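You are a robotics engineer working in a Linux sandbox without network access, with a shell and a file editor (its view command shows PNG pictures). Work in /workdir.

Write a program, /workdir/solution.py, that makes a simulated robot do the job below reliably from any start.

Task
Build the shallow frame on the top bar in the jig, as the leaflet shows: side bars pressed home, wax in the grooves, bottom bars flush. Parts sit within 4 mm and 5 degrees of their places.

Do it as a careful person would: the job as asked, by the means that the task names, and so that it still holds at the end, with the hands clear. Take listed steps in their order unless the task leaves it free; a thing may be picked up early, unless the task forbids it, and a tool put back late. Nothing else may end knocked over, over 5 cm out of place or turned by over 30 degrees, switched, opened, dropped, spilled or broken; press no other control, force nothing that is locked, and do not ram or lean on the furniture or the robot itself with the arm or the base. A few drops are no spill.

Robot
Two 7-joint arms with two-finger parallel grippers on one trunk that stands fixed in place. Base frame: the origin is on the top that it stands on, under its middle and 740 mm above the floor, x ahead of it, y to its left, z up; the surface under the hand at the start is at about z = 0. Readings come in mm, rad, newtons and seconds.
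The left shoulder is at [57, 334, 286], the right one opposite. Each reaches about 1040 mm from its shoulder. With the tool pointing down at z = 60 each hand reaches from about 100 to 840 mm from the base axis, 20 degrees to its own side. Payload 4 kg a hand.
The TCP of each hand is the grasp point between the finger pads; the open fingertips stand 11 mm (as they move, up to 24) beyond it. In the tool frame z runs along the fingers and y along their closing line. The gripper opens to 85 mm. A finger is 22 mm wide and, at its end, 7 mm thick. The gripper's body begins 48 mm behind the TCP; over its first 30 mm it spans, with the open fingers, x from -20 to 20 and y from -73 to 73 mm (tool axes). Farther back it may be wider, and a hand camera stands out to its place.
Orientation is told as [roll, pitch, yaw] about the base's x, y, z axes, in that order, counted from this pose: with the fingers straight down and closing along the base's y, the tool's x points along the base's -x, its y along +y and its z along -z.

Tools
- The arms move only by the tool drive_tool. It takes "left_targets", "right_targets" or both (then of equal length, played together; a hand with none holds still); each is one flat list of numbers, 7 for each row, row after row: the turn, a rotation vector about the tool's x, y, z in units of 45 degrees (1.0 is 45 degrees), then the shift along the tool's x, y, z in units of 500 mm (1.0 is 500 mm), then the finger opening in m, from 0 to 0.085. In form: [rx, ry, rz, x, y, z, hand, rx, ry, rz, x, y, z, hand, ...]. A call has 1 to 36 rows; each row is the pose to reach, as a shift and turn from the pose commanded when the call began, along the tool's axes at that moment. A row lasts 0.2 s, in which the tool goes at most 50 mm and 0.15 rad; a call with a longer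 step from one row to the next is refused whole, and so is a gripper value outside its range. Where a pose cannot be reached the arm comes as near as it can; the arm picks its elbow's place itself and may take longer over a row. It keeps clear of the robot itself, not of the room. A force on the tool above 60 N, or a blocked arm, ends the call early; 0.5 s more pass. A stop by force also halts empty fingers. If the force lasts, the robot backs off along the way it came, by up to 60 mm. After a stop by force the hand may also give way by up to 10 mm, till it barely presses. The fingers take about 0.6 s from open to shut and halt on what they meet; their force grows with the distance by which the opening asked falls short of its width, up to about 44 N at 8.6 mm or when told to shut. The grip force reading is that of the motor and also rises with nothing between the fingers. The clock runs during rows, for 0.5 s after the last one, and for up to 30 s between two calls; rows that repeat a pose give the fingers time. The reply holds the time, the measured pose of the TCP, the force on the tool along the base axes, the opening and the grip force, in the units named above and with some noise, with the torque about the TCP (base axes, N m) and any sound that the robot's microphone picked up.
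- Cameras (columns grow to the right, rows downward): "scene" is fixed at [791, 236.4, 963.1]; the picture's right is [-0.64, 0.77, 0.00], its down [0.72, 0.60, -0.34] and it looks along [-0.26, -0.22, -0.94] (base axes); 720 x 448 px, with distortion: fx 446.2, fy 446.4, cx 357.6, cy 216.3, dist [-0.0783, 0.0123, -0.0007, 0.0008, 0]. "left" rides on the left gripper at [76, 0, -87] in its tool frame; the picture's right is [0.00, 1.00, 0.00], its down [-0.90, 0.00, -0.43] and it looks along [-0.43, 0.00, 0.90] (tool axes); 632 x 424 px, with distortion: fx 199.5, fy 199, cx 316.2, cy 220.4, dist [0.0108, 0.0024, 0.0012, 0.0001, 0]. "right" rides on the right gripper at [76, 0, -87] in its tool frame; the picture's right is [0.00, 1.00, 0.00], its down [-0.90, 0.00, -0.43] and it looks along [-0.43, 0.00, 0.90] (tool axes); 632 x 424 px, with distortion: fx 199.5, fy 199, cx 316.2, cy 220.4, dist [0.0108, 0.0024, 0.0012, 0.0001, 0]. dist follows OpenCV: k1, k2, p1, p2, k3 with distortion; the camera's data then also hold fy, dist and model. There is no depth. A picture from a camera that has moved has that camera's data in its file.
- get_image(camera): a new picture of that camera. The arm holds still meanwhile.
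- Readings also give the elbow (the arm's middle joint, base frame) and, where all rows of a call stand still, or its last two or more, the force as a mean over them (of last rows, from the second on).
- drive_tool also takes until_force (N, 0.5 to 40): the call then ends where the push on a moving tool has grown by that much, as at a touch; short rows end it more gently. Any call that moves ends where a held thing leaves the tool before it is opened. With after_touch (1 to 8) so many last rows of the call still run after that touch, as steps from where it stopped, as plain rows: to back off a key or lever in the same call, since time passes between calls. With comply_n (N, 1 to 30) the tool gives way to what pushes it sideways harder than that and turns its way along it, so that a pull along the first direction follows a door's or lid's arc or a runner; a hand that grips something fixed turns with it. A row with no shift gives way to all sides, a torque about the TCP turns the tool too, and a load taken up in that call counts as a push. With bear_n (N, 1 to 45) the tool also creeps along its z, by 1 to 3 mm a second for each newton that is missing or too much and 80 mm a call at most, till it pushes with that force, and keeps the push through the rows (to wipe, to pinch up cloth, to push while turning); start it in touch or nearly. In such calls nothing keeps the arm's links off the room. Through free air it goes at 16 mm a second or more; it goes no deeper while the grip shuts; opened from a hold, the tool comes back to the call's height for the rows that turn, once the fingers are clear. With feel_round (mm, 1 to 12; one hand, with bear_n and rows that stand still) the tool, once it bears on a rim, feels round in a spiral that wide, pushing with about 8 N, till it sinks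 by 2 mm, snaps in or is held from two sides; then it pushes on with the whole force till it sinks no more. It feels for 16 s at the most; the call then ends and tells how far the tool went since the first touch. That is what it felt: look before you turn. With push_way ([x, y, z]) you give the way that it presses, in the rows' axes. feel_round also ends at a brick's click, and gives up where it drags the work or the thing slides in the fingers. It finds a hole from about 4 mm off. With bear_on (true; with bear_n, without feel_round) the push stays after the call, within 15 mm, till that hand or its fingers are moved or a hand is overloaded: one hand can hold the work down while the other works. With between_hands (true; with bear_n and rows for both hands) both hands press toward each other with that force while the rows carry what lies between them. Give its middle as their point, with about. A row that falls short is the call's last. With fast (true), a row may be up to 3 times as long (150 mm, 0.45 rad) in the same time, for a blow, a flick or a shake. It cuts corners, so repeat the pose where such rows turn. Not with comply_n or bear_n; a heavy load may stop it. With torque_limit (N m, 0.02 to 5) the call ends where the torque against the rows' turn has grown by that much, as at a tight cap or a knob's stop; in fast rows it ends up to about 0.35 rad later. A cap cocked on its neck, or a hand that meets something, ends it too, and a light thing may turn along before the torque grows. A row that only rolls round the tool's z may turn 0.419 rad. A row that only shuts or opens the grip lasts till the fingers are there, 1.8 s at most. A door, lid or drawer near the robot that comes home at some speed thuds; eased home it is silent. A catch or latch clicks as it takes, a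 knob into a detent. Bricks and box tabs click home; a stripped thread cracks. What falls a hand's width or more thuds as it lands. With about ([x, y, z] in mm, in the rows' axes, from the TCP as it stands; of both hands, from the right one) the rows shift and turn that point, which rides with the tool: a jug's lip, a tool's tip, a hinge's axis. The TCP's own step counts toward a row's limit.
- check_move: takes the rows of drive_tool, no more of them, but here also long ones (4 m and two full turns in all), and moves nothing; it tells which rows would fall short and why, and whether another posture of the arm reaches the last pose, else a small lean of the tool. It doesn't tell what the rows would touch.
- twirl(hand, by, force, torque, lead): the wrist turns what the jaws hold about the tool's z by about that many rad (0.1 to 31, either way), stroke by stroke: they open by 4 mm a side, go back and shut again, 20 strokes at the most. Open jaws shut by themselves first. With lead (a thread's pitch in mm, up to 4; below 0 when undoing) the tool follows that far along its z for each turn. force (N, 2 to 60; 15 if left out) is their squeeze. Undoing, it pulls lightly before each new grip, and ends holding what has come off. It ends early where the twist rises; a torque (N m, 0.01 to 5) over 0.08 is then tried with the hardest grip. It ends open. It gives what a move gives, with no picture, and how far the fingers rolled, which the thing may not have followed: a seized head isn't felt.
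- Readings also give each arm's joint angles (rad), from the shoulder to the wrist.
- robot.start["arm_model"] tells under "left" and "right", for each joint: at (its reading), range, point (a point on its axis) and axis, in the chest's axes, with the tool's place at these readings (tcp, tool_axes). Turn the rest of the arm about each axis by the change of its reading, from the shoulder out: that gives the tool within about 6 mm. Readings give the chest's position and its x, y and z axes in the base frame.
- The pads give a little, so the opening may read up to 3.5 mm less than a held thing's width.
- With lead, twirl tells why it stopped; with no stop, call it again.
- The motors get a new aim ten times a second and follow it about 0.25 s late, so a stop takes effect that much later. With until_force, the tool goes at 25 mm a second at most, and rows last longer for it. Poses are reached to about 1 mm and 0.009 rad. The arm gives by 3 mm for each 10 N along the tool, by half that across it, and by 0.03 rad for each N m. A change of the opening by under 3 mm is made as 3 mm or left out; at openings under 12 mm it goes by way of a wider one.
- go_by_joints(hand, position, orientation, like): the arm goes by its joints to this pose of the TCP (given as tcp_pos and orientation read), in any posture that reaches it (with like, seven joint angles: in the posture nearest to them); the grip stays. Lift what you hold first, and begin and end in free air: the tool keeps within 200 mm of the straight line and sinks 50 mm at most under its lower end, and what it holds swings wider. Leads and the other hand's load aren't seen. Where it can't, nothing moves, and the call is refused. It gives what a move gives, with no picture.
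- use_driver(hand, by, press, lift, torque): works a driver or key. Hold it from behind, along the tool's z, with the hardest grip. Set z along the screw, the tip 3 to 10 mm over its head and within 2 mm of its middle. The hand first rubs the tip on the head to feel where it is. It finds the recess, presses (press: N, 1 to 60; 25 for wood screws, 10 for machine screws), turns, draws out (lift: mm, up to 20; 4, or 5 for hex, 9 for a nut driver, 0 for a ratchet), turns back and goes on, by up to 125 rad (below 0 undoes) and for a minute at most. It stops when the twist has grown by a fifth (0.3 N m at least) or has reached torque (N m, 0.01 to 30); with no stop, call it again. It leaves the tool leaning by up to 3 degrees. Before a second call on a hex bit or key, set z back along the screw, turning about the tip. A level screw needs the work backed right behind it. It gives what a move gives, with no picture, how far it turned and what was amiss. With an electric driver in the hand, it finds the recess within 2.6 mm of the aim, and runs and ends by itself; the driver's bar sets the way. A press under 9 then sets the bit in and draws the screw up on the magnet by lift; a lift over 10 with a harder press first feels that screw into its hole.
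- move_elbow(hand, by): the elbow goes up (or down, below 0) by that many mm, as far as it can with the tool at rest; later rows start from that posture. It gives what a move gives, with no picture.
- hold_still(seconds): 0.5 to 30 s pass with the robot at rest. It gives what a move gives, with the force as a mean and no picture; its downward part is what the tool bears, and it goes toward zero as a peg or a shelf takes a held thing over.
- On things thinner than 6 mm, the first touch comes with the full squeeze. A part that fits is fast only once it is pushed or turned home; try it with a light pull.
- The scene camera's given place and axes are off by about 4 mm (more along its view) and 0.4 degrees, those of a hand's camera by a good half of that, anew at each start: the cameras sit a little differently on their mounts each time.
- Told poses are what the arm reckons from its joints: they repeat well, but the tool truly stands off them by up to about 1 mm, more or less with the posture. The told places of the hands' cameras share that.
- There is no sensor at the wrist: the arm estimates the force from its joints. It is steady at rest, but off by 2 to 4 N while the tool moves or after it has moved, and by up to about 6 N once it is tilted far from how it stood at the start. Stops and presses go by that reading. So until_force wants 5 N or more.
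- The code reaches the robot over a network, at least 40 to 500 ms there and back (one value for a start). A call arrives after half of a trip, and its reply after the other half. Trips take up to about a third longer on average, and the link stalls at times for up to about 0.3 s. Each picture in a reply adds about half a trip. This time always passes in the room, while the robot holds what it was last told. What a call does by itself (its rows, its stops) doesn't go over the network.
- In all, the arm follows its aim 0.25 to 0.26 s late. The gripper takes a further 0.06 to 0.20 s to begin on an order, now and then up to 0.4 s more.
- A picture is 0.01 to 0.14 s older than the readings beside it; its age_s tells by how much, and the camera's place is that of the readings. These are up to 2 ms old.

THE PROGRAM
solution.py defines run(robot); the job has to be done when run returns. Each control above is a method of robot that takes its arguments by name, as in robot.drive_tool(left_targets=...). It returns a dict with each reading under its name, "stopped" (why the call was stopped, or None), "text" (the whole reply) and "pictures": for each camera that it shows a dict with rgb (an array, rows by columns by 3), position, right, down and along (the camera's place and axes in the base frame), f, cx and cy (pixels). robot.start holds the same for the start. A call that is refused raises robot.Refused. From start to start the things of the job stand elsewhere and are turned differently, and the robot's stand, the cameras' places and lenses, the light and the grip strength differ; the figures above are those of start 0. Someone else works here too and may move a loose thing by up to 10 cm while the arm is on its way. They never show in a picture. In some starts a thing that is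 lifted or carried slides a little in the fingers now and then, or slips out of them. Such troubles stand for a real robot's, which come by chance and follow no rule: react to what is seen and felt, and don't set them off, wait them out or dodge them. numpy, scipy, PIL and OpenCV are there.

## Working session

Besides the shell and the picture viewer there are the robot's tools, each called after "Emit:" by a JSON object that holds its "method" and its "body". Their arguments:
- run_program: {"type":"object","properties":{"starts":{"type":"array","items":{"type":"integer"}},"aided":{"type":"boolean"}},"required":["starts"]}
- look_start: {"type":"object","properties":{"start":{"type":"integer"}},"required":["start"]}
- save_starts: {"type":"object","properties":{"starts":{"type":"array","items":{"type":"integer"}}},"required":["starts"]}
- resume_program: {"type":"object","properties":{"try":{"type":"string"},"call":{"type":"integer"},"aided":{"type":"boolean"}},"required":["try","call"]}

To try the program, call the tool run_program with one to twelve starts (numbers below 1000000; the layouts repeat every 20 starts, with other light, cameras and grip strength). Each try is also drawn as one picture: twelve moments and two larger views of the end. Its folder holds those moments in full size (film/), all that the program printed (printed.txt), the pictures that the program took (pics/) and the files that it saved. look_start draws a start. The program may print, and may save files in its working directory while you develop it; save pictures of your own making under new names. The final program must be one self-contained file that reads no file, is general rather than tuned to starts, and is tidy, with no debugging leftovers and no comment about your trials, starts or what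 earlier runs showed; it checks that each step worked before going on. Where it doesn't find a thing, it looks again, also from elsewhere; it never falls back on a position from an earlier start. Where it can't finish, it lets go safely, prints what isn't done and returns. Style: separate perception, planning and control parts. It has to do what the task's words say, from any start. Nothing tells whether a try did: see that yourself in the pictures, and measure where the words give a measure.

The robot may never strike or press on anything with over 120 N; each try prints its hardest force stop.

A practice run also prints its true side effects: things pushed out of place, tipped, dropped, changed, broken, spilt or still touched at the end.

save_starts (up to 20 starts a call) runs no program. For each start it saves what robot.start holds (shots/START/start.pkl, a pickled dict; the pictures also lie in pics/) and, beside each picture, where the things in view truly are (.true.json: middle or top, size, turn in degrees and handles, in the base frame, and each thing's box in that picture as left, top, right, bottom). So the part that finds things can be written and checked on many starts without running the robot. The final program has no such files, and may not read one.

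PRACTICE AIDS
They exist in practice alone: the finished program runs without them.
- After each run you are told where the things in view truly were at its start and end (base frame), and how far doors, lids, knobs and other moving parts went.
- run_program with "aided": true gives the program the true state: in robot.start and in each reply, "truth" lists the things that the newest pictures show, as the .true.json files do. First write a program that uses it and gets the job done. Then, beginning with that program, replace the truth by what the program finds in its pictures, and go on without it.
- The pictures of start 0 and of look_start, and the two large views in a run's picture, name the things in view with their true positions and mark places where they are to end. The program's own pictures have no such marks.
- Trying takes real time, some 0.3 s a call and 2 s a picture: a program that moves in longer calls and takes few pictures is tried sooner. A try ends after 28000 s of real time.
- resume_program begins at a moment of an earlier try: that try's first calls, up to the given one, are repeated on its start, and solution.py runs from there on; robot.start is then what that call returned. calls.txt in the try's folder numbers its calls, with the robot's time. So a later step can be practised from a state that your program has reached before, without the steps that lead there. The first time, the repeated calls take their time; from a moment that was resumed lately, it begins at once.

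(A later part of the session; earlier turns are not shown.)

View /workdir/v/m0.png

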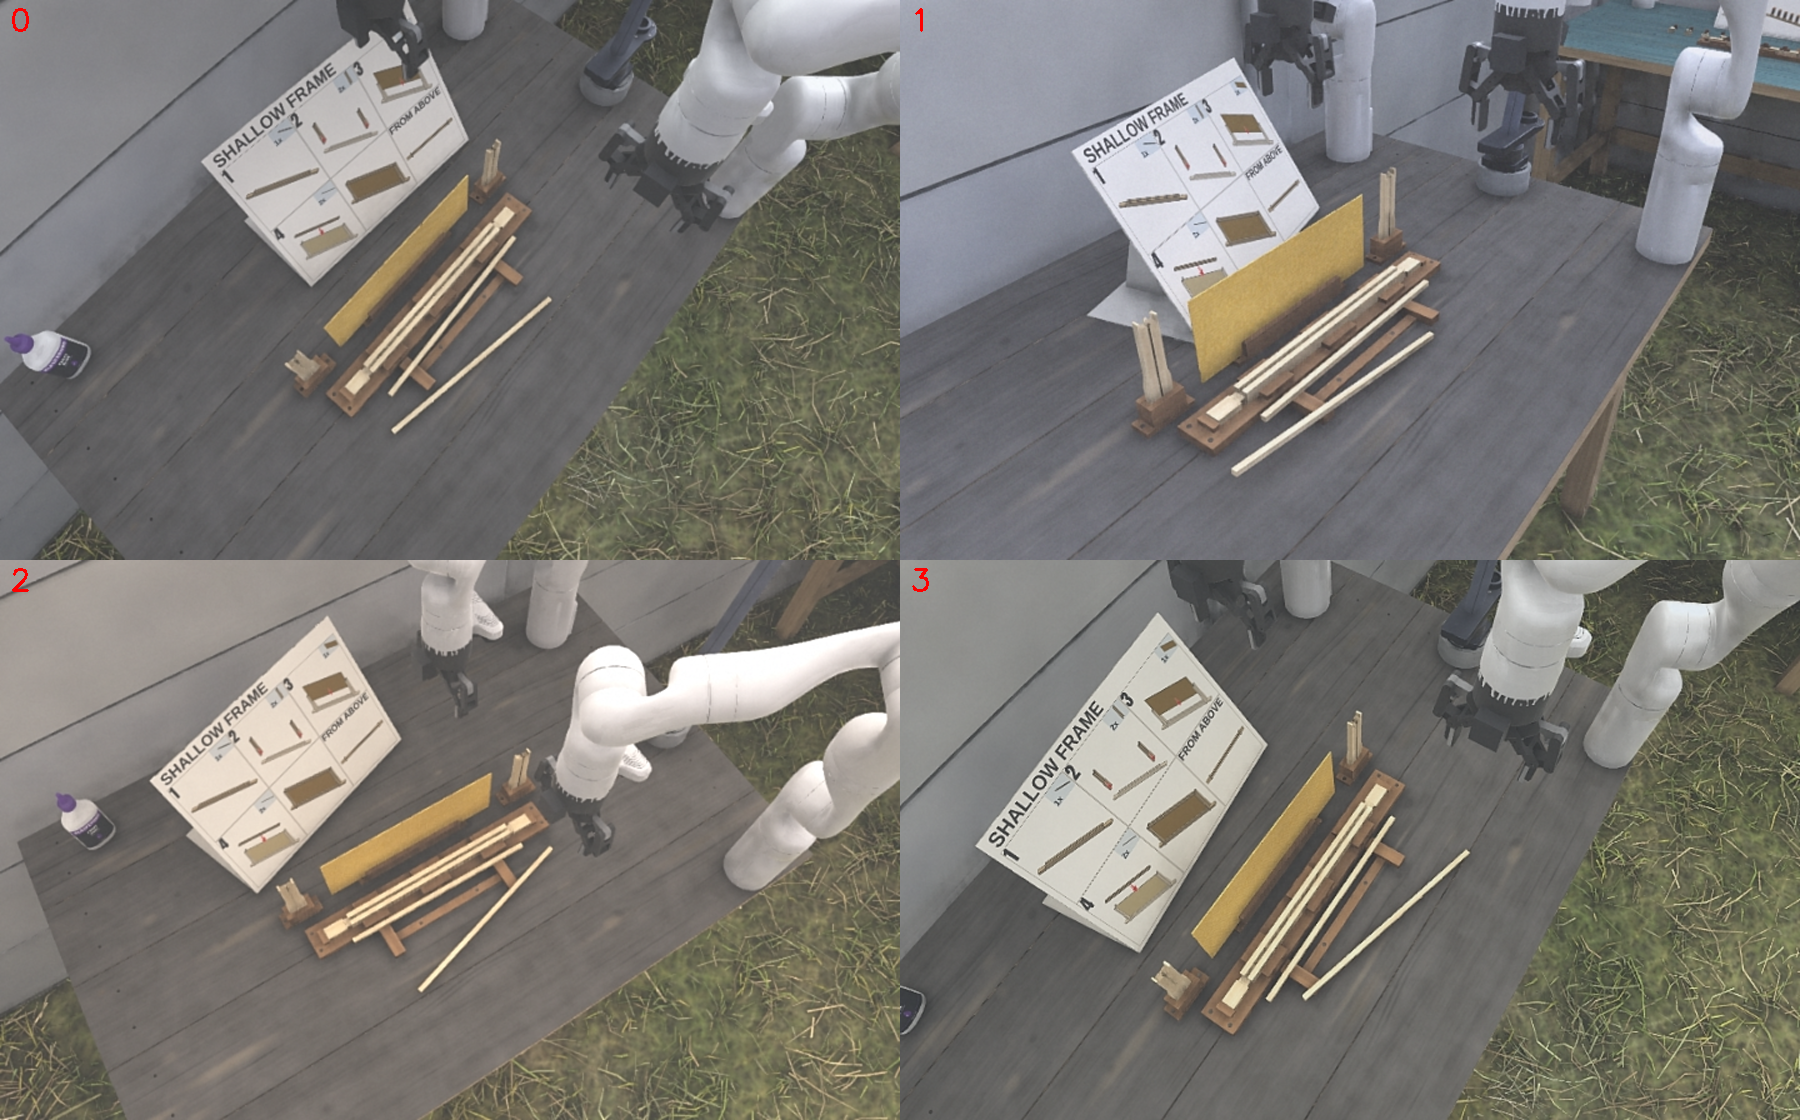

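View /workdir/v/m8.png

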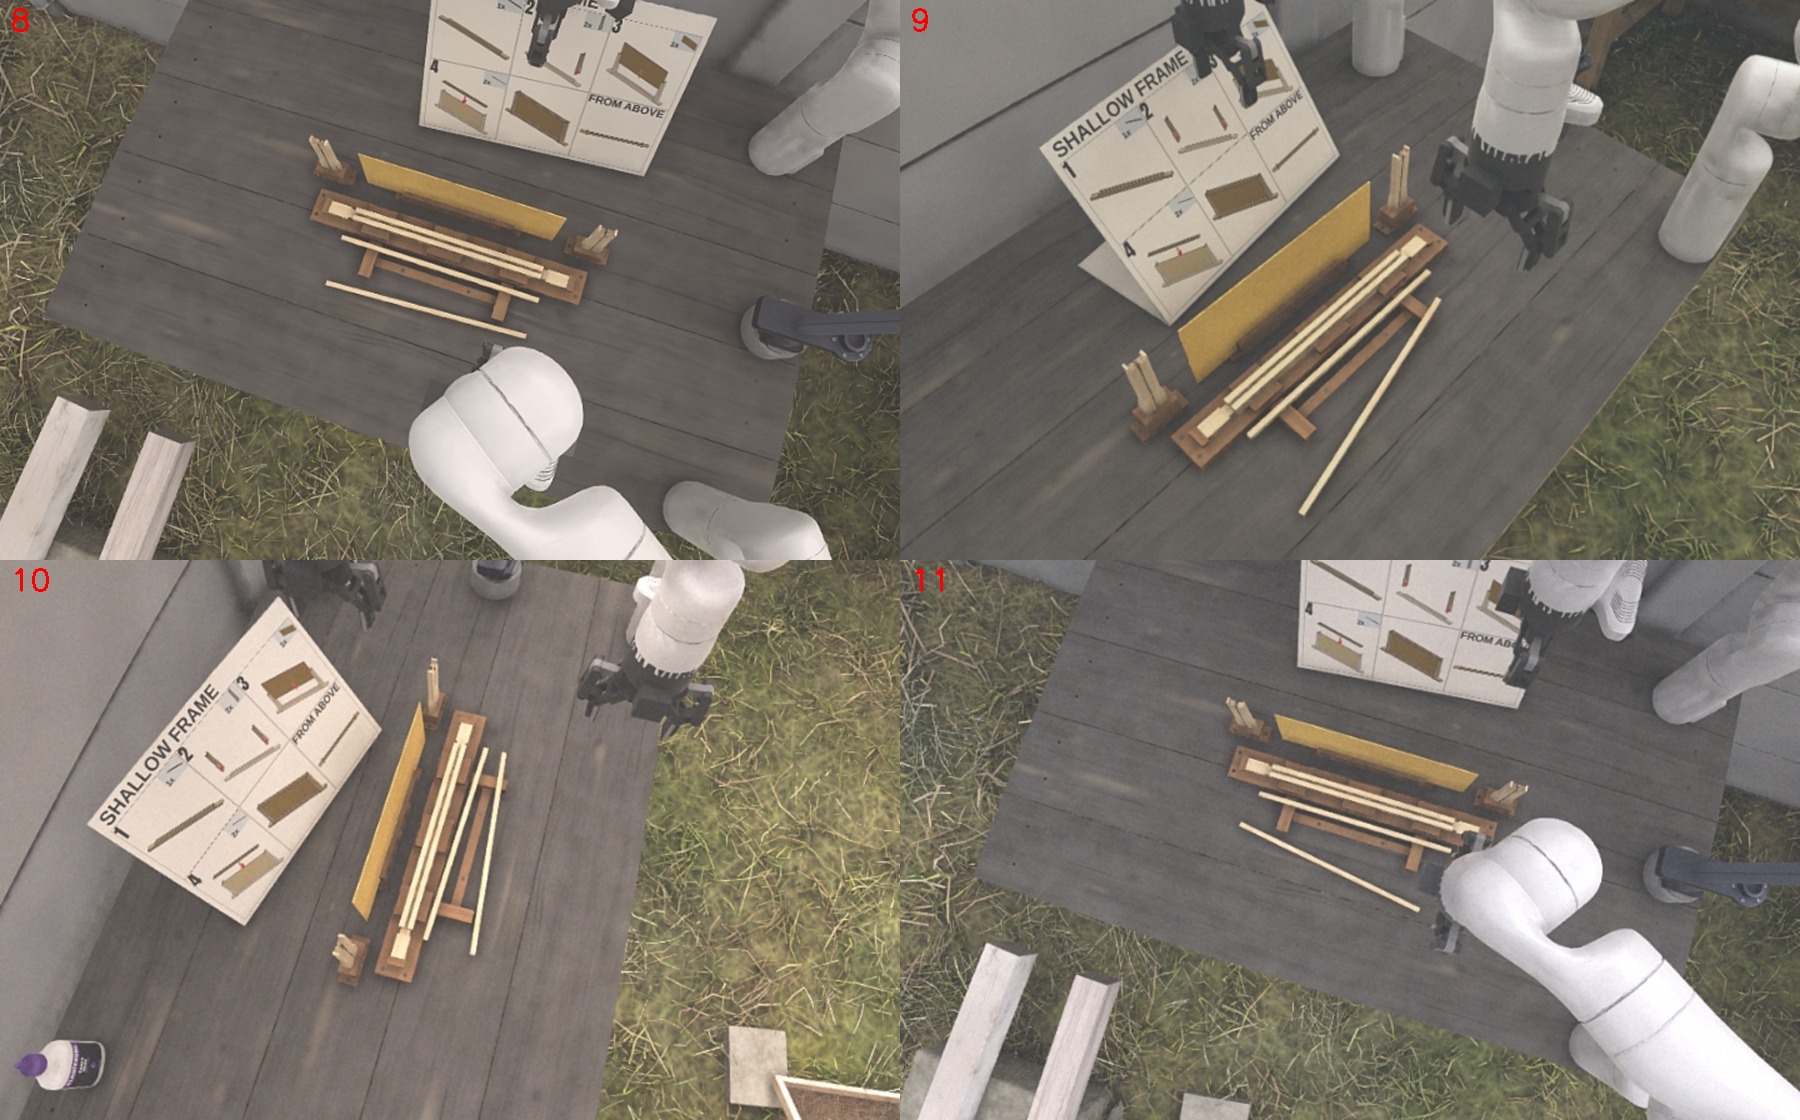

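```bash
cd /workdir; cat > lib0.py <<'E'
import numpy as np, cv2, pickle
from scipy.spatial.transform import Rotation as Rot
R0=np.diag([-1.,1.,-1.])
def ori2R(o): return Rot.from_euler('xyz',o).as_matrix()@R0
def R2ori(R): return Rot.from_matrix(R@R0.T).as_euler('xyz')
def RPY(r=0,p=0,y=0): return ori2R(np.radians([r,p,y]))
class Arm:
    def __init__(s,robot,hand):
        s.r=robot; s.h=hand; s.upd(robot.start); s.g=0.085
    def upd(s,d):
        s.d=d; s.p=np.array(d[s.h+'_tcp_pos'],float); s.R=ori2R(d[s.h+'_orientation'])
        s.f=np.array(d[s.h+'_contact_force']); s.w=d[s.h+'_grip_width']
    def rows(s,p,R,g,step=45,rstep=0.13):
        dp=s.R.T@(np.array(p,float)-s.p); rv=Rot.from_matrix(s.R.T@R).as_rotvec()
        n=int(max(1,np.ceil(np.linalg.norm(dp)/step),np.ceil(np.linalg.norm(rv)/rstep)))
        return [list(rv*k/n/(np.pi/4))+list(dp*k/n/500)+[g] for k in range(1,n+1)]
    def drive(s,rows,**kw):
        d=s.r.drive_tool(**{s.h+'_targets':[float(x) for r in rows for x in r]},**kw); s.upd(d)
        if d['stopped']: print('STOP',d['stopped'])
        return d
    def go(s,p,R=None,g=None,step=45,**kw):
        if R is None: R=s.R
        if g is not None: s.g=g
        while True:
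            rows=s.rows(p,R,s.g,step)
            d=s.drive(rows[:36],**kw)
            if len(rows)<=36 or d['stopped']: break
        return d
    def st(s,t=''):
        print(t,s.h,'t',s.d['time'],'p',s.p,'o',np.degrees(R2ori(s.R)).round(2),'f',s.f,'m',s.d[s.h+'_moment'],'w',s.w,'gf',s.d[s.h+'_gripper_force'])
    def pic(s,name,cam=None):
        d=s.r.get_image(camera=cam or s.h); p=d['pictures'][cam or s.h]
        pickle.dump(d,open(name+'.pkl','wb'))
        cv2.imwrite(name+'.png',p['rgb'][:,:,::-1]); return d
E
cat > body.py <<'E'
def run(robot):
    L=Arm(robot,'left'); Rr=Arm(robot,'right')
    print(robot.start.get('truth'))
    d=Rr.go([330,-330,420],RPY()); print(d.keys()); print(d['text']); print(list(d['pictures']))
    L.go([450,100,350],RPY(0,0,-90)); L.st()
    L.go([491,-60,300],RPY(0,-25,-90)); L.st(); L.pic('leaf0')
    L.go([400,-90,260],RPY(0,-25,-90)); L.st(); L.pic('leaf1')
    L.go([580,-90,260],RPY(0,-25,-90)); L.st(); L.pic('leaf2')
    L.go([580,30,260],RPY(0,0,-90)); L.st(); L.pic('over0')
    L.go([345,30,200],RPY(0,0,-90)); L.st(); L.pic('sb0')
    L.go([345,90,120],RPY(0,-25,-90)); L.st(); L.pic('sb1')
    L.go([400,70,70],RPY(0,0,-90)); L.st(); L.pic('tb0')
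    L.go([400,70,250],RPY(0,0,-90));
    L.go([400,32,250],RPY(0,0,0));L.pic('over1')
    L.go([400,50,200],RPY(0,0,0));L.pic('over2')
    L.go([600,32,200],RPY(0,0,0));L.pic('over3')
    L.go([800,32,200],RPY(0,0,0));L.st();L.pic('over4')
    L.go([815,30,200],RPY(0,0,-90)); L.st(); L.pic('sb2')
    L.go([815,90,120],RPY(0,-25,-90)); L.st(); L.pic('sb3')
    L.go([760,70,70],RPY(0,0,-90)); L.st(); L.pic('tb1')
    L.go([760,70,250],RPY(0,0,-90));
E
cat lib0.py body.py > solution.py
```

```text
(no output)
```

Emit:
{"method": "run_program", "body": {"starts": [0], "aided": true}}

```text
start 0: the program ran to its end; ended at 33 s after 32 calls; force stops 0; side effects: none; picture: runs/003_start0/film.png
truly, at the start (base frame, mm): wax foundation sheet middle [580.0, -37.0, 70.0], turned 180.0 degrees; frame bottom bar middle [623.0, 159.0, 4.0], turned 170.0 degrees; frame bottom bar middle [579.0, 78.0, 18.0], turned -177.0 degrees; frame side bar middle [815.0, -35.0, 78.0], turned -90.0 degrees; frame side bar middle [345.0, -35.0, 78.0], turned -90.0 degrees; leaflet middle [491.0, -237.0, 133.0], turned 177.0 degrees; frame top bar middle [580.0, 32.0, 23.0], turned 180.0 degrees
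truly, at the end (base frame, mm): wax foundation sheet middle [580.0, -37.0, 70.0], turned 180.0 degrees; frame bottom bar middle [623.0, 159.0, 4.0], turned 170.0 degrees; frame bottom bar middle [579.0, 78.0, 18.0], turned -177.0 degrees; frame side bar middle [815.0, -35.0, 78.0], turned -90.0 degrees; frame side bar middle [345.0, -35.0, 78.0], turned -90.0 degrees; frame top bar middle [580.0, 32.0, 23.0], turned 180.0 degrees; leaflet middle [491.0, -237.0, 133.0], turned 177.0 degrees
left_moment', 'left_grip_width', 'left_gripper_force', 'left_joint angles', 'left_elbow', 'right_tcp_pos', 'right_orientation', 'right_contact_force', 'right_moment', 'right_grip_width', 'right_gripper_force', 'right_joint angles', 'right_elbow', "right joints allow a turn about the tool's z of", 'chest position', 'chest axes', 'truth', 'pictures'])
time: 3.8
left_tcp_pos: [402.2, 223.7, 358.4]
left_orientation: [-0.001, 0.0, 0.0]
left_contact_force: [-0.2, 0.2, 0.5]
left_moment: [-0.04, -0.1, -0.05]
left_grip_width: 85.3
left_gripper_force: 0.0
left_joint angles: [-0.707, 0.469, -1.538, 1.55, 0.469, 1.573, 2.316]
left_elbow: [193.0, 459.0, 663.9]
right_tcp_pos: [329.6, -330.0, 420.1]
right_orientation: [0.002, -0.002, -0.002]
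right_contact_force: [-0.5, 0.7, -1.1]
right_moment: [-0.14, -0.01, 0.11]
right_grip_width: 85.3
right_gripper_force: 0.1
right_joint angles: [0.543, -0.134, 0.461, 1.607, 0.058, 1.651, 3.058]
right_elbow: [17.1, -363.1, 703.0]
right joints allow a turn about the tool's z of: [6.109, 0.0]
chest position: [0.1, 0.1, 285.7]
chest axes: [[1.0, 0.0, 0.0], [0.0, 1.0, 0.0], [0.0, 0.0, 1.0]]
[]
 left t 6.8 p [443.3 116.1 350. ] o [  0.23  -0.11 -78.09] f [ 1.1 -0.8  0.5] m [0.24, 0.12, -0.11] w 85.3 gf 0.1
 left t 8.0 p [467.6  18.6 322.7] o [ -0.4  -13.69 -84.34] f [-0.1  0.7  0.4] m [0.11, -0.18, 0.02] w 85.3 gf 0.1
 left t 9.7 p [399.3 -89.5 260.4] o [ -0.29 -25.21 -89.78] f [1.9 1.1 2.3] m [0.26, -0.05, -0.17] w 85.3 gf 0.0
 left t 11.1 p [451.4 -89.6 259.9] o [ -0.4  -25.27 -89.73] f [ 0.1 -0.3  0.6] m [0.16, 0.01, -0.19] w 85.3 gf 0.1
 left t 12.1 p [452.9 -88.  260. ] o [ -0.29 -25.21 -89.73] f [ 1.  -0.8  0.6] m [0.29, -0.02, -0.13] w 85.3 gf 0.1
 left t 13.7 p [343.9  30.3 200.4] o [  0.11  -0.   -89.73] f [ 1.7 -0.9 -1.4] m [0.3, 0.03, -0.15] w 85.3 gf 0.2
 left t 15.3 p [345.   90.  119.9] o [ -0.11 -24.98 -90.18] f [ 0.2 -3.  -0.6] m [0.38, -0.32, 0.02] w 85.3 gf 0.0
 left t 16.9 p [400.3  70.3  70.3] o [ -0.17   0.63 -90.01] f [-1.6  0.9  1.5] m [0.01, -0.34, -0.18] w 85.3 gf 0.1
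 left t 27.0 p [698.5  32.8 200.6] o [-0.23 -0.8  -0.11] f [-0.2 -0.6  1.5] m [0.26, -0.18, -0.11] w 85.3 gf 0.0
 left t 28.1 p [701.1  33.9 200.2] o [-0.57 -1.09 -3.5 ] f [ 1.5 -0.1  1.2] m [0.18, 0.03, -0.01] w 85.3 gf 0.0
 left t 30.6 p [737.4  53.2 172.7] o [ -4.76  -8.77 -31.4 ] f [-1.8  0.1  1.2] m [0.29, -0.45, -0.3] w 85.3 gf 0.0
 left t 31.6 p [737.4  53.  171.7] o [ -4.76  -8.88 -31.4 ] f [-0.9 -0.1  2.4] m [0.27, -0.41, -0.25] w 85.3 gf 0.0
```

```bash
cd /workdir/runs/003_start0; ls . pics film; head -c 1800 printed.txt; echo; cat calls.txt | cut -c1-250 | head -40
```

```text
.:
calls.txt
film
film.png
leaf0.pkl
leaf0.png
leaf1.pkl
leaf1.png
leaf2.pkl
leaf2.png
over0.pkl
over0.png
over1.pkl
over1.png
over2.pkl
over2.png
over3.pkl
over3.png
over4.pkl
over4.png
pics
printed.txt
sb0.pkl
sb0.png
sb1.pkl
sb1.png
sb2.pkl
sb2.png
sb3.pkl
sb3.png
solution.py
tb0.pkl
tb0.png
tb1.pkl
tb1.png

film:
00_0s.png
01_7s.png
02_7s.png
03_12s.png
04_12s.png
05_19s.png
06_19s.png
07_25s.png
08_25s.png
09_31s.png
10_31s.png
11_33s.png

pics:
000_left.json
000_left.png
000_right.json
000_right.png
000_scene.json
000_scene.png
005_left.json
005_left.png
007_left.json
007_left.png
009_left.json
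009_left.png
012_left.json
012_left.png
014_left.json
014_left.png
016_left.json
016_left.png
018_left.json
018_left.png
022_left.json
022_left.png
024_left.json
024_left.png
027_left.json
027_left.png
029_left.json
029_left.png
031_left.json
031_left.png
034_left.json
034_left.png
036_left.json
036_left.png
[{'name': 'wax foundation sheet', 'centre': [580.0, -37.0, 70.0], 'size': [343.0, 2.0, 124.0], 'yaw': 180.0, 'tilt': 1, 'foot_top_z': [8.0, 132.0]}, {'name': 'frame bottom bar', 'centre': [623.0, 159.0, 4.0], 'size': [356.0, 8.0, 8.0], 'yaw': 170.0, 'tilt': 0, 'foot_top_z': [0.0, 8.0]}, {'name': 'frame bottom bar', 'centre': [579.0, 78.0, 18.0], 'size': [356.0, 8.0, 8.0], 'yaw': -177.0, 'tilt': 0, 'foot_top_z': [14.0, 22.0]}, {'name': 'frame side bar', 'centre': [815.0, -35.0, 78.0], 'size': [9.0, 34.0, 140.0], 'yaw': -90.0, 'tilt': 0, 'foot_top_z': [8.0, 148.0]}, {'name': 'frame side bar', 'centre': [345.0, -35.0, 78.0], 'size': [9.0, 34.0, 140.0], 'yaw': -90.0, 'tilt': 0, 'foot_top_z': [8.0, 148.0]}, {'name': 'leaflet', 'centre': [491.0, -237.0, 133.0], 'size': [420.0, 193.0, 265.0], 'yaw': 177.0, 'tilt': 0, 'foot_top_z': [0.0, 265.0]}, {'name': 'frame top bar', 'centre': [580.0, 32.0, 23.0], 'size': [432.0, 22.0, 18.0], 'yaw': 180.0, 'tilt': 0, 'foot_top_z': [14.0, 32.0]}]
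dict_keys(['stopped', 'text', 'time', 'left_tcp_pos', 'left_orientation', 'left_contact_force', 'left_moment', 'left_grip_width', 'left_gripper_force', 'left_joint angles', 'left_elbow', 'right_tcp_pos', 'right_orientation', 'right_contact_force', 'right_moment', 'right_grip_width', 'right_gripper_force', 'right_joint angles', 'right_elbow', "right joints allow a turn about the tool's z of", 'chest position', 'chest axes', 'truth', 'pictures'])
time: 3.8
left_tcp_pos: [402.2, 223.7, 358.4]
left_orientation: [-0.001, 0.0, 0.0]
left_contact_force: [-0.2, 0.2, 0.5]
left_moment: [-0.04, -0.1, -0.05]
left_grip_width: 85.3
left_gripper_force: 0.0
left_joint angles: [-0.707, 0.469, -1.538, 1.55, 0.469, 1.573, 2.316]
left_elbow: [193.0, 459.0, 663.9]
right_tcp_pos: [329.6, -330.0, 420.1]
right_orientation:
1 3.8 s drive_tool
2 6.8 s drive_tool
3 8.0 s drive_tool
4 8.1 s get_image
5 9.7 s drive_tool
6 9.8 s get_image
7 11.1 s drive_tool
8 11.2 s get_image
9 12.1 s drive_tool
10 12.2 s get_image
11 13.7 s drive_tool
12 13.8 s get_image
13 15.3 s drive_tool
14 15.4 s get_image
15 16.9 s drive_tool
16 16.9 s get_image
17 18.6 s drive_tool
18 21.8 s drive_tool
19 21.9 s get_image
20 23.0 s drive_tool
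21 23.1 s get_image
22 24.8 s drive_tool
23 24.9 s get_image
24 27.0 s drive_tool
25 27.1 s get_image
26 28.1 s drive_tool
27 28.2 s get_image
28 30.6 s drive_tool
29 30.8 s get_image
30 31.6 s drive_tool
31 31.8 s get_image
32 32.6 s drive_tool
```

View /workdir/runs/003_start0/film.png

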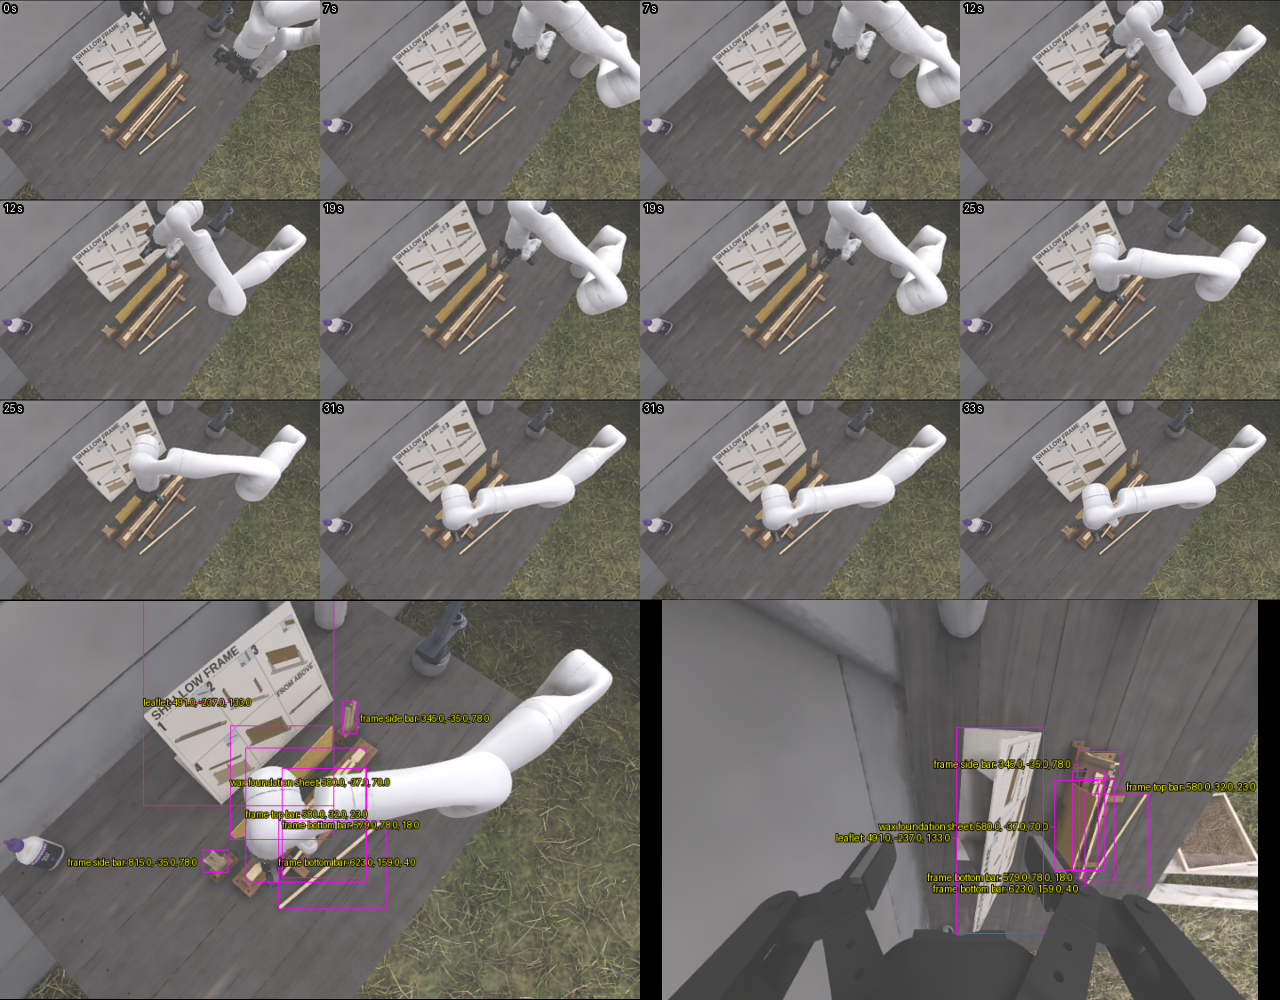

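```bash
cd /workdir/runs/003_start0; python3 -c "
import pickle
for n in ['leaf0','leaf2','over0','sb1','over4','sb3']:
    d=pickle.load(open(n+'.pkl','rb')); print(n,d['text'][:700]); print()
"
python3 -c "
import cv2,numpy as np
ims=[cv2.resize(cv2.imread(n+'.png'),None,fx=1.5,fy=1.5,interpolation=cv2.INTER_CUBIC) for n in ['leaf0','leaf1','sb0','sb1']]
cv2.imwrite('/workdir/v/a.png',np.vstack([np.hstack(ims[:2]),np.hstack(ims[2:])]))
ims=[cv2.resize(cv2.imread(n+'.png'),None,fx=1.5,fy=1.5,interpolation=cv2.INTER_CUBIC) for n in ['tb0','over2','over3','tb1']]
cv2.imwrite('/workdir/v/b.png',np.vstack([np.hstack(ims[:2]),np.hstack(ims[2:])]))
"
```

```text
leaf0 taken

leaf2 taken

over0 taken

sb1 taken

over4 taken

sb3 taken
```

View /workdir/v/a.png

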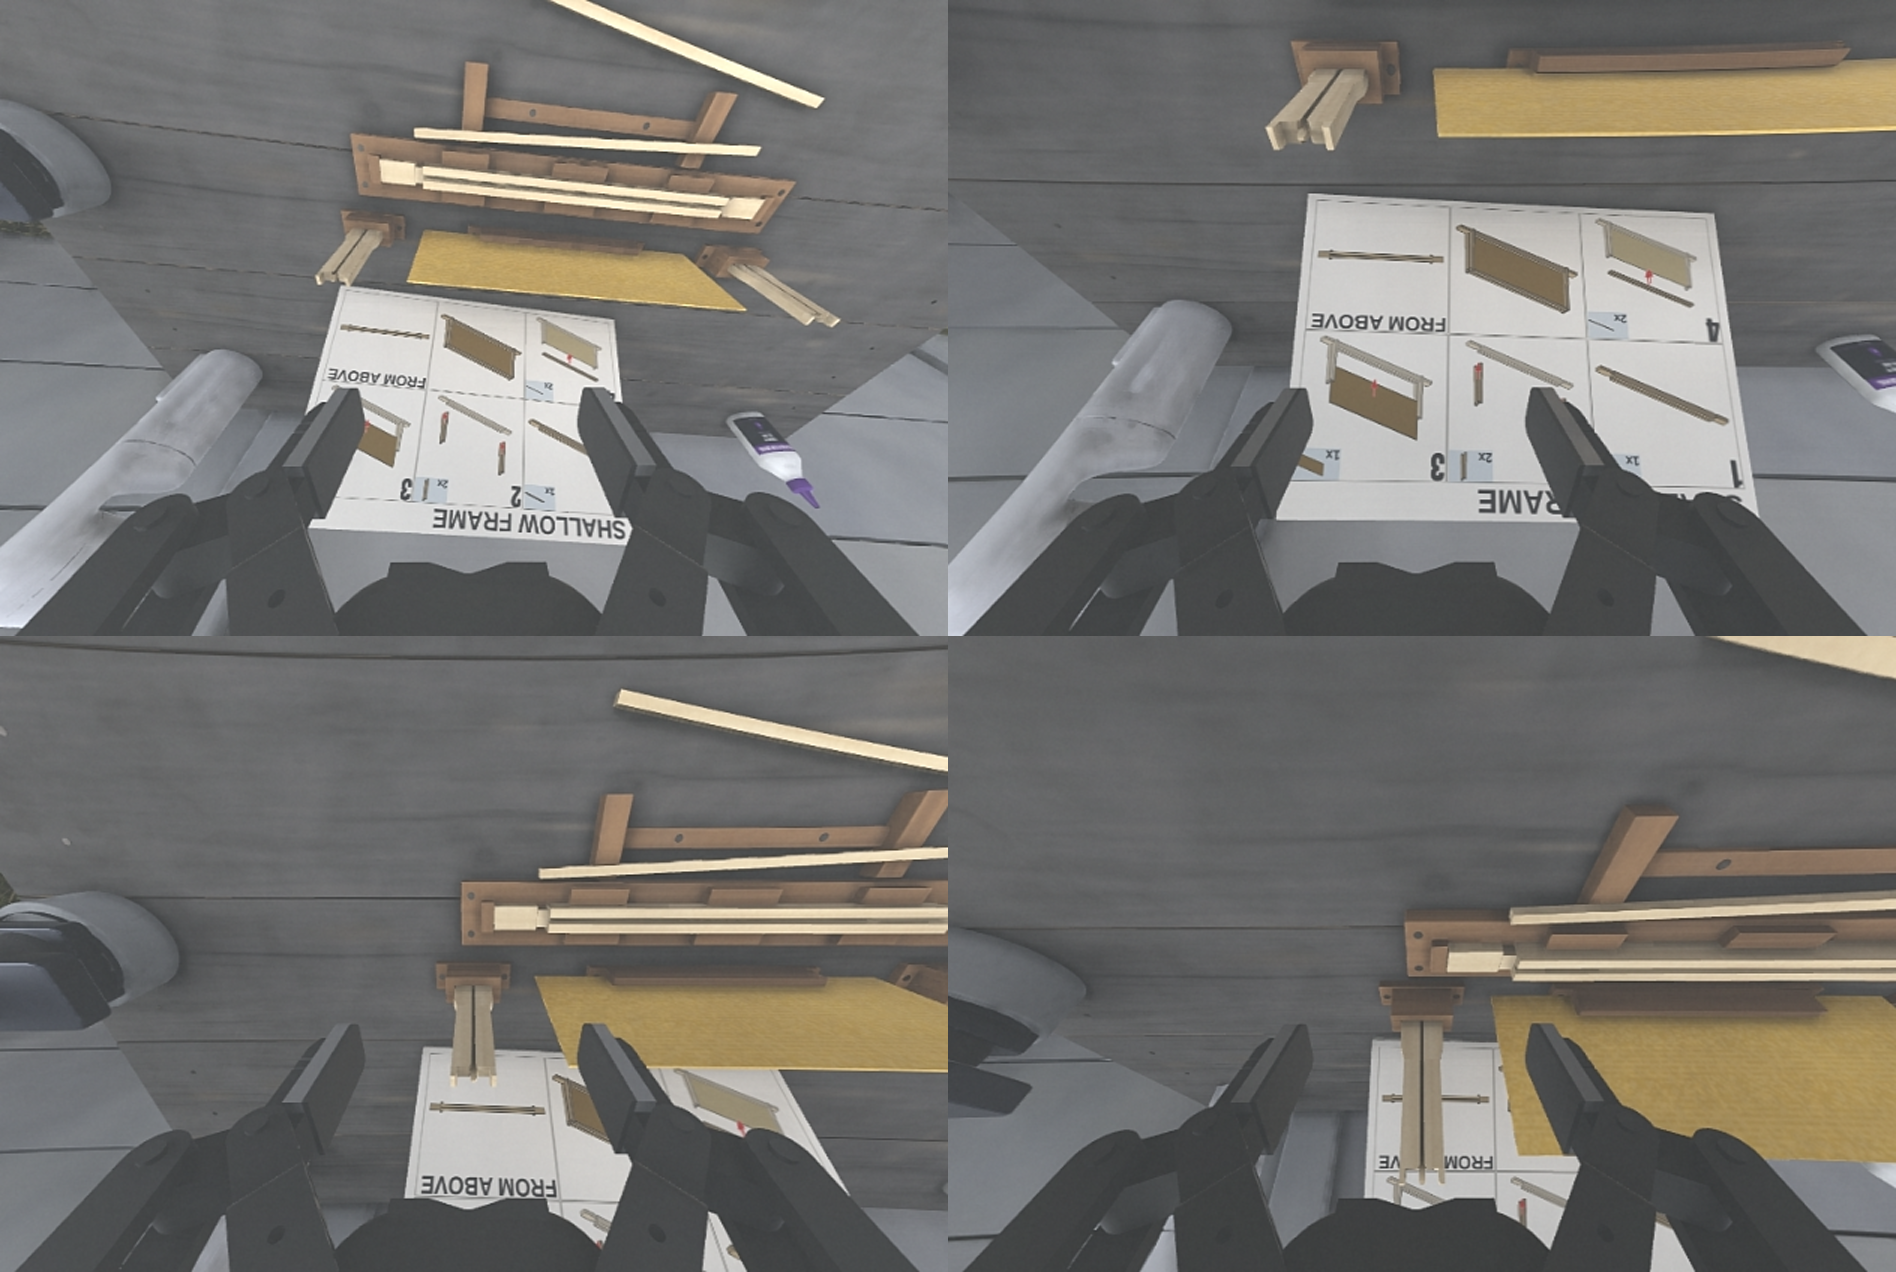

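View /workdir/v/b.png

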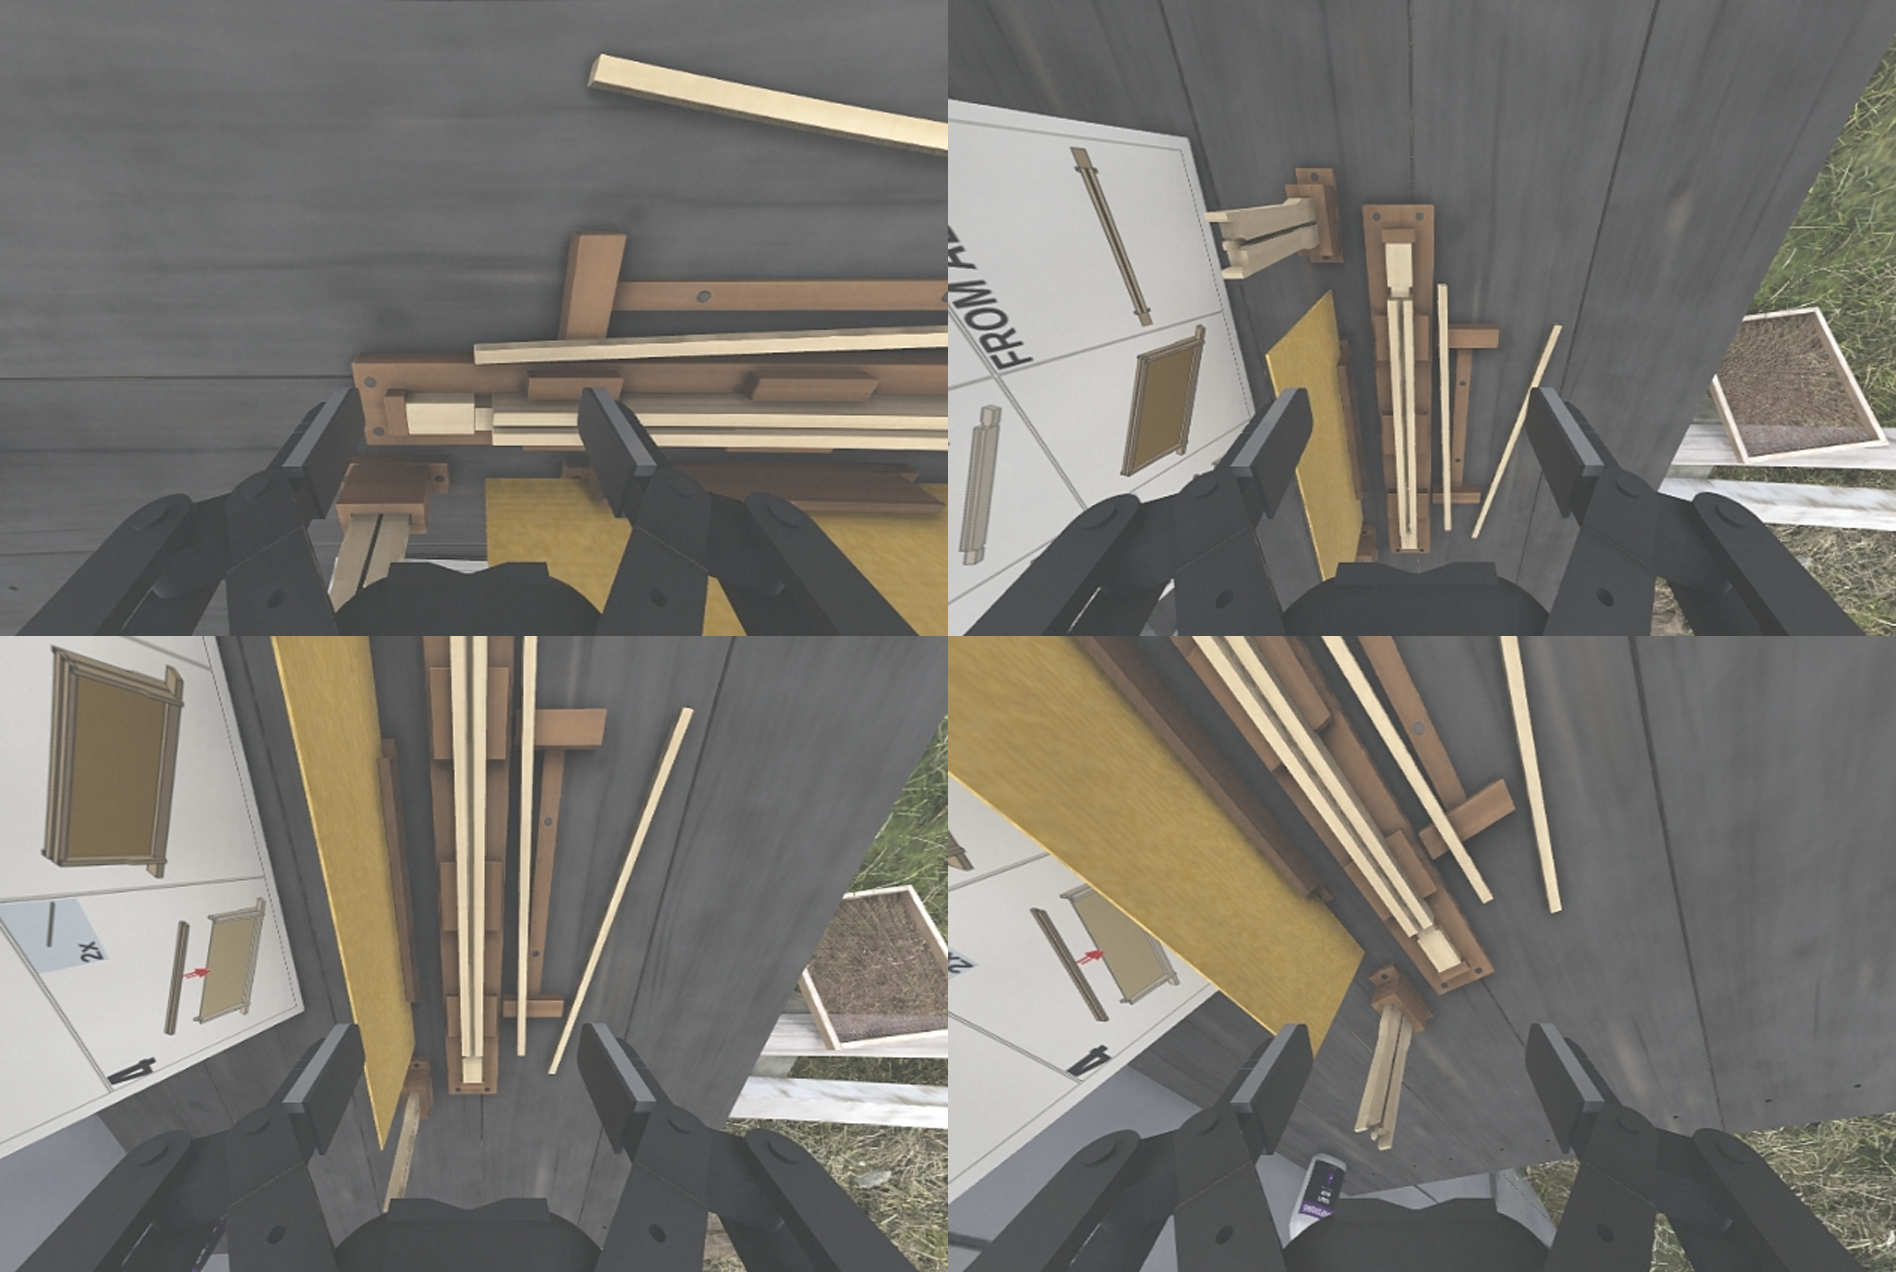

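```bash
cd /workdir; cat > kin.py <<'E'
import numpy as np, pickle
from scipy.spatial.transform import Rotation as Rot
from lib0 import *
def rotm(a,t):
    K=np.array([[0,-a[2],a[1]],[a[2],0,-a[0]],[-a[1],a[0],0]])
    return np.eye(3)+np.sin(t)*K+(1-np.cos(t))*K@K
class Kin:
    def __init__(s,start,hand):
        m=start['arm_model'][hand]; c=np.array(start['chest position'])
        s.q0=np.array(m['at']); s.lim=np.array(m['range']); s.pt=np.array(m['point'])+c; s.ax=np.array(m['axis'],float)
        s.ax/=np.linalg.norm(s.ax,axis=1)[:,None]
        s.tcp=np.array(m['tcp'])+c; s.R=np.array(m['tool_axes']).T
        s.R=Rot.from_matrix(s.R).as_matrix()
    def fk(s,q):
        R=np.eye(3); t=np.zeros(3); P=[];A=[]
        for i in range(7):
            p=R@s.pt[i]+t; a=R@s.ax[i]; P.append(p);A.append(a)
            Q=rotm(a,q[i]-s.q0[i]); R=Q@R; t=Q@(t-p)+p
        return R@s.tcp+t,R@s.R,np.array(P),np.array(A)
if __name__=='__main__':
    d=pickle.load(open('shots/0/start.pkl','rb'))
    np.set_printoptions(precision=2,suppress=True)
    for h in ['left','right']:
        k=Kin(d,h); p,R,P,A=k.fk(np.zeros(7)); print(p,R,P,A,sep='\n')
E
python3 kin.py; python3 -c "
import pickle
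d=pickle.load(open('/workdir/runs/003_start0/leaf0.pkl','rb')); print(d.keys())"
```

```text
[  59.93  328.73 1330.24]
[[-1. -0. -0.]
 [ 0. -1.  0.]
 [-0.  0.  1.]]
[[  60.1   330.1   157.4 ]
 [  60.11  335.49  285.7 ]
 [  60.09  341.82  496.13]
 [  60.09  335.42  706.46]
 [  60.07  329.05  914.87]
 [  60.02  328.9  1020.74]
 [  59.93  328.71 1188.24]]
[[ 0.  0. -1.]
 [-0.  1.  0.]
 [-0. -0.  1.]
 [ 0.  1.  0.]
 [-0.  0.  1.]
 [-0.  1.  0.]
 [-0.  0.  1.]]
[  60.16 -328.63 1330.36]
[[-1.  0.  0.]
 [-0. -1.  0.]
 [ 0.  0.  1.]]
[[  60.1  -329.9   157.4 ]
 [  60.08 -335.29  285.7 ]
 [  60.05 -341.62  496.1 ]
 [  60.07 -335.29  706.49]
 [  60.08 -328.9   914.91]
 [  60.08 -328.78 1020.86]
 [  60.16 -328.59 1188.26]]
[[ 0.  0.  1.]
 [-0.  1.  0.]
 [ 0.  0. -1.]
 [-0.  1.  0.]
 [-0.  0. -1.]
 [-0.  1.  0.]
 [-0. -0. -1.]]
dict_keys(['stopped', 'text', 'taken', 'truth', 'pictures'])
```

```bash
cd /workdir; python3 - <<'E'
s=open('lib0.py').read()
s=s.replace("""        if d['stopped']: print('STOP',d['stopped'])
""","""        if d['stopped']: print('STOP',d['stopped'])
        ex=[l for l in d['text'].split('\\n') if not l.startswith(('time:','left_','right_','chest'))]
        if ex: print('   >>',' | '.join(ex), d[s.h+'_joint angles'])
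""")
open('lib0.py','w').write(s)
E
cat > body.py <<'E'
def run(robot):
    L=Arm(robot,'left'); Rr=Arm(robot,'right')
    d=Rr.go([250,-400,400],RPY()); 
    L.go([345,100,300],RPY(0,0,-90)); L.st()
    L.go([345,100,300],RPY(0,0,-90)); L.st()
    L.go([345,-95,230],RPY(0,0,-90)); L.st()
    L.go([345,-95,115],RPY(0,0,-90)); L.st(); L.pic('sbtop0')
    L.go([345,-111,105],RPY(0,0,-90)); L.st(); L.pic('sbtop1')
    L.go([345,-95,230],RPY(0,0,-90)); L.st()
    L.go([345,20,230],RPY(0,-45,-90)); L.st()
    L.go([345,-20,175],RPY(0,-60,-90)); L.st(); L.pic('sbside0')
    L.go([330,-45,180],RPY(0,-75,-90)); L.st(); L.pic('sbside1')
    L.go([345,20,250],RPY(0,0,-90)); L.st()
    L.go([400,32,250],RPY(0,0,0)); L.st()
    L.go([480,32,60],RPY(0,0,0),g=0.03); L.st(); L.pic('neck0')
    L.go([480,32,250],RPY(0,0,0),g=0.085); L.st()
    L.go([400,32,250],RPY(0,0,90)); L.st()
    L.go([345,-10,200],RPY(0,0,90)); L.st(); L.pic('sbback0')
    L.go([345,-35,180],RPY(0,-25,90)); L.st(); L.pic('sbback1')
    L.go([345,32,250],RPY(0,0,90)); L.st()
E
cat lib0.py body.py > solution.py
```

```text
(no output)
```

Emit:
{"method": "run_program", "body": {"starts": [19], "aided": true}}

```text
start 19: the program ran to its end; ended at 45 s after 25 calls; force stops 0; side effects: none; picture: runs/004_start19/film.png
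truly, at the start (base frame, mm): wax foundation sheet middle [580.0, -37.0, 70.0], turned 180.0 degrees; frame bottom bar middle [538.0, 160.0, 4.0], turned 175.0 degrees; frame bottom bar middle [580.0, 77.0, 18.0], turned 180.0 degrees; frame side bar middle [815.0, -35.0, 78.0], turned -90.0 degrees; frame side bar middle [345.0, -35.0, 78.0], turned -90.0 degrees; leaflet middle [652.0, -335.0, 133.0], turned 177.0 degrees; frame top bar middle [580.0, 32.0, 23.0], turned 180.0 degrees
truly, at the end (base frame, mm): wax foundation sheet middle [580.0, -37.0, 70.0], turned 180.0 degrees; frame bottom bar middle [538.0, 160.0, 4.0], turned 175.0 degrees; frame bottom bar middle [580.0, 77.0, 18.0], turned 180.0 degrees; frame side bar middle [815.0, -35.0, 78.0], turned -90.0 degrees; frame side bar middle [345.0, -35.0, 78.0], turned -90.0 degrees; frame top bar middle [580.0, 32.0, 23.0], turned 180.0 degrees
, 1.312, -1.957, 2.196, 1.306, 0.951, 2.897]
 left t 18.3 p [344.6  19.9 230.7] o [  0.   -44.81 -89.61] f [-1.4 -0.3  0.1] m [0.02, -0.11, 0.19] w 85.1 gf 0.0
   >> left joints allow a turn about the tool's z of: [1.571, -5.934] [-0.508, 1.623, -1.756, 2.323, 1.799, 0.737, 2.78]
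 left t 19.7 p [345.  -20.8 174.4] o [  0.29 -59.87 -90.3 ] f [-1.8  1.3  0.4] m [-0.03, 0.13, 0.35] w 85.1 gf 0.1
   >> left joints allow a turn about the tool's z of: [1.222, -5.934] [-0.538, 1.857, -1.655, 2.381, 2.143, 0.574, 2.709]
 left t 21.6 p [329.3 -44.  180.3] o [ -0.8  -75.   -89.32] f [-0.9  2.2  1.2] m [0.19, 0.07, 0.2] w 85.1 gf 0.0
   >> left joints allow a turn about the tool's z of: [0.175, -6.283] [0.031, 0.902, -1.63, 1.637, 0.902, 1.574, 3.025]
 left t 25.8 p [345.8  20.2 248.5] o [  0.23  -0.11 -90.07] f [-0.3  1.1 -0.8] m [-0.11, -0.16, 0.0] w 85.1 gf 0.0
   >> left joints allow a turn about the tool's z of: [1.571, -5.585] [0.028, 0.702, -1.241, 1.525, 0.665, 1.398, 1.826]
 left t 29.2 p [400.2  31.6 250.4] o [0.11 0.17 0.29] f [-0.2  1.4 -1.2] m [-0.25, -0.12, -0.02] w 85.1 gf 0.0
   >> left joints allow a turn about the tool's z of: [1.396, -6.283] [0.091, 1.026, -1.005, 1.559, 0.944, 1.105, 1.815]
 left t 31.8 p [479.1  31.6  60.9] o [ 0.17 -0.   -0.29] f [-0.7  1.6 -0.7] m [-0.25, -0.17, 0.0] w 30.3 gf 0.0
   >> left joints allow a turn about the tool's z of: [1.222, -6.283] [0.054, 0.801, -1.168, 1.306, 0.724, 1.477, 1.984]
 left t 34.8 p [480.5  32.7 249.1] o [-0.34  0.    0.11] f [-0.8  1.1  0.2] m [-0.1, -0.2, -0.02] w 85.1 gf 0.1
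   >> left joints allow a turn about the tool's z of: [3.142, -4.014] [0.18, 0.527, -0.85, 1.538, 0.412, 1.265, 0.483]
 left t 38.2 p [400.1  32.3 249.7] o [-0.23 -0.17 89.9 ] f [-0.7  0.6 -0.1] m [-0.03, -0.17, 0.06] w 85.1 gf 0.1
   >> left joints allow a turn about the tool's z of: [3.491, -4.887] [0.335, 0.56, -0.82, 1.658, 0.442, 1.119, 0.295]
 left t 40.1 p [345.  -10.5 201.2] o [ 0.23  0.23 90.01] f [-0.6  1.8  0.4] m [-0.29, -0.06, -0.02] w 85.1 gf 0.0
   >> left joints allow a turn about the tool's z of: [3.142, -4.538] [0.744, 0.843, -0.625, 1.237, 0.571, 1.642, 0.176]
 left t 42.3 p [345.2 -35.  180.2] o [ -0.23 -25.21  90.36] f [-1.   2.  -1.2] m [-0.1, -0.27, -0.03] w 85.1 gf 0.0
   >> left joints allow a turn about the tool's z of: [3.316, -3.84] [0.197, 0.435, -0.869, 1.667, 0.346, 1.204, 0.429]
 left t 45.1 p [344.7  31.8 249.9] o [ 0.23  0.17 89.67] f [-0.9  1.5 -1. ] m [-0.18, -0.22, -0.07] w 85.1 gf 0.2
```

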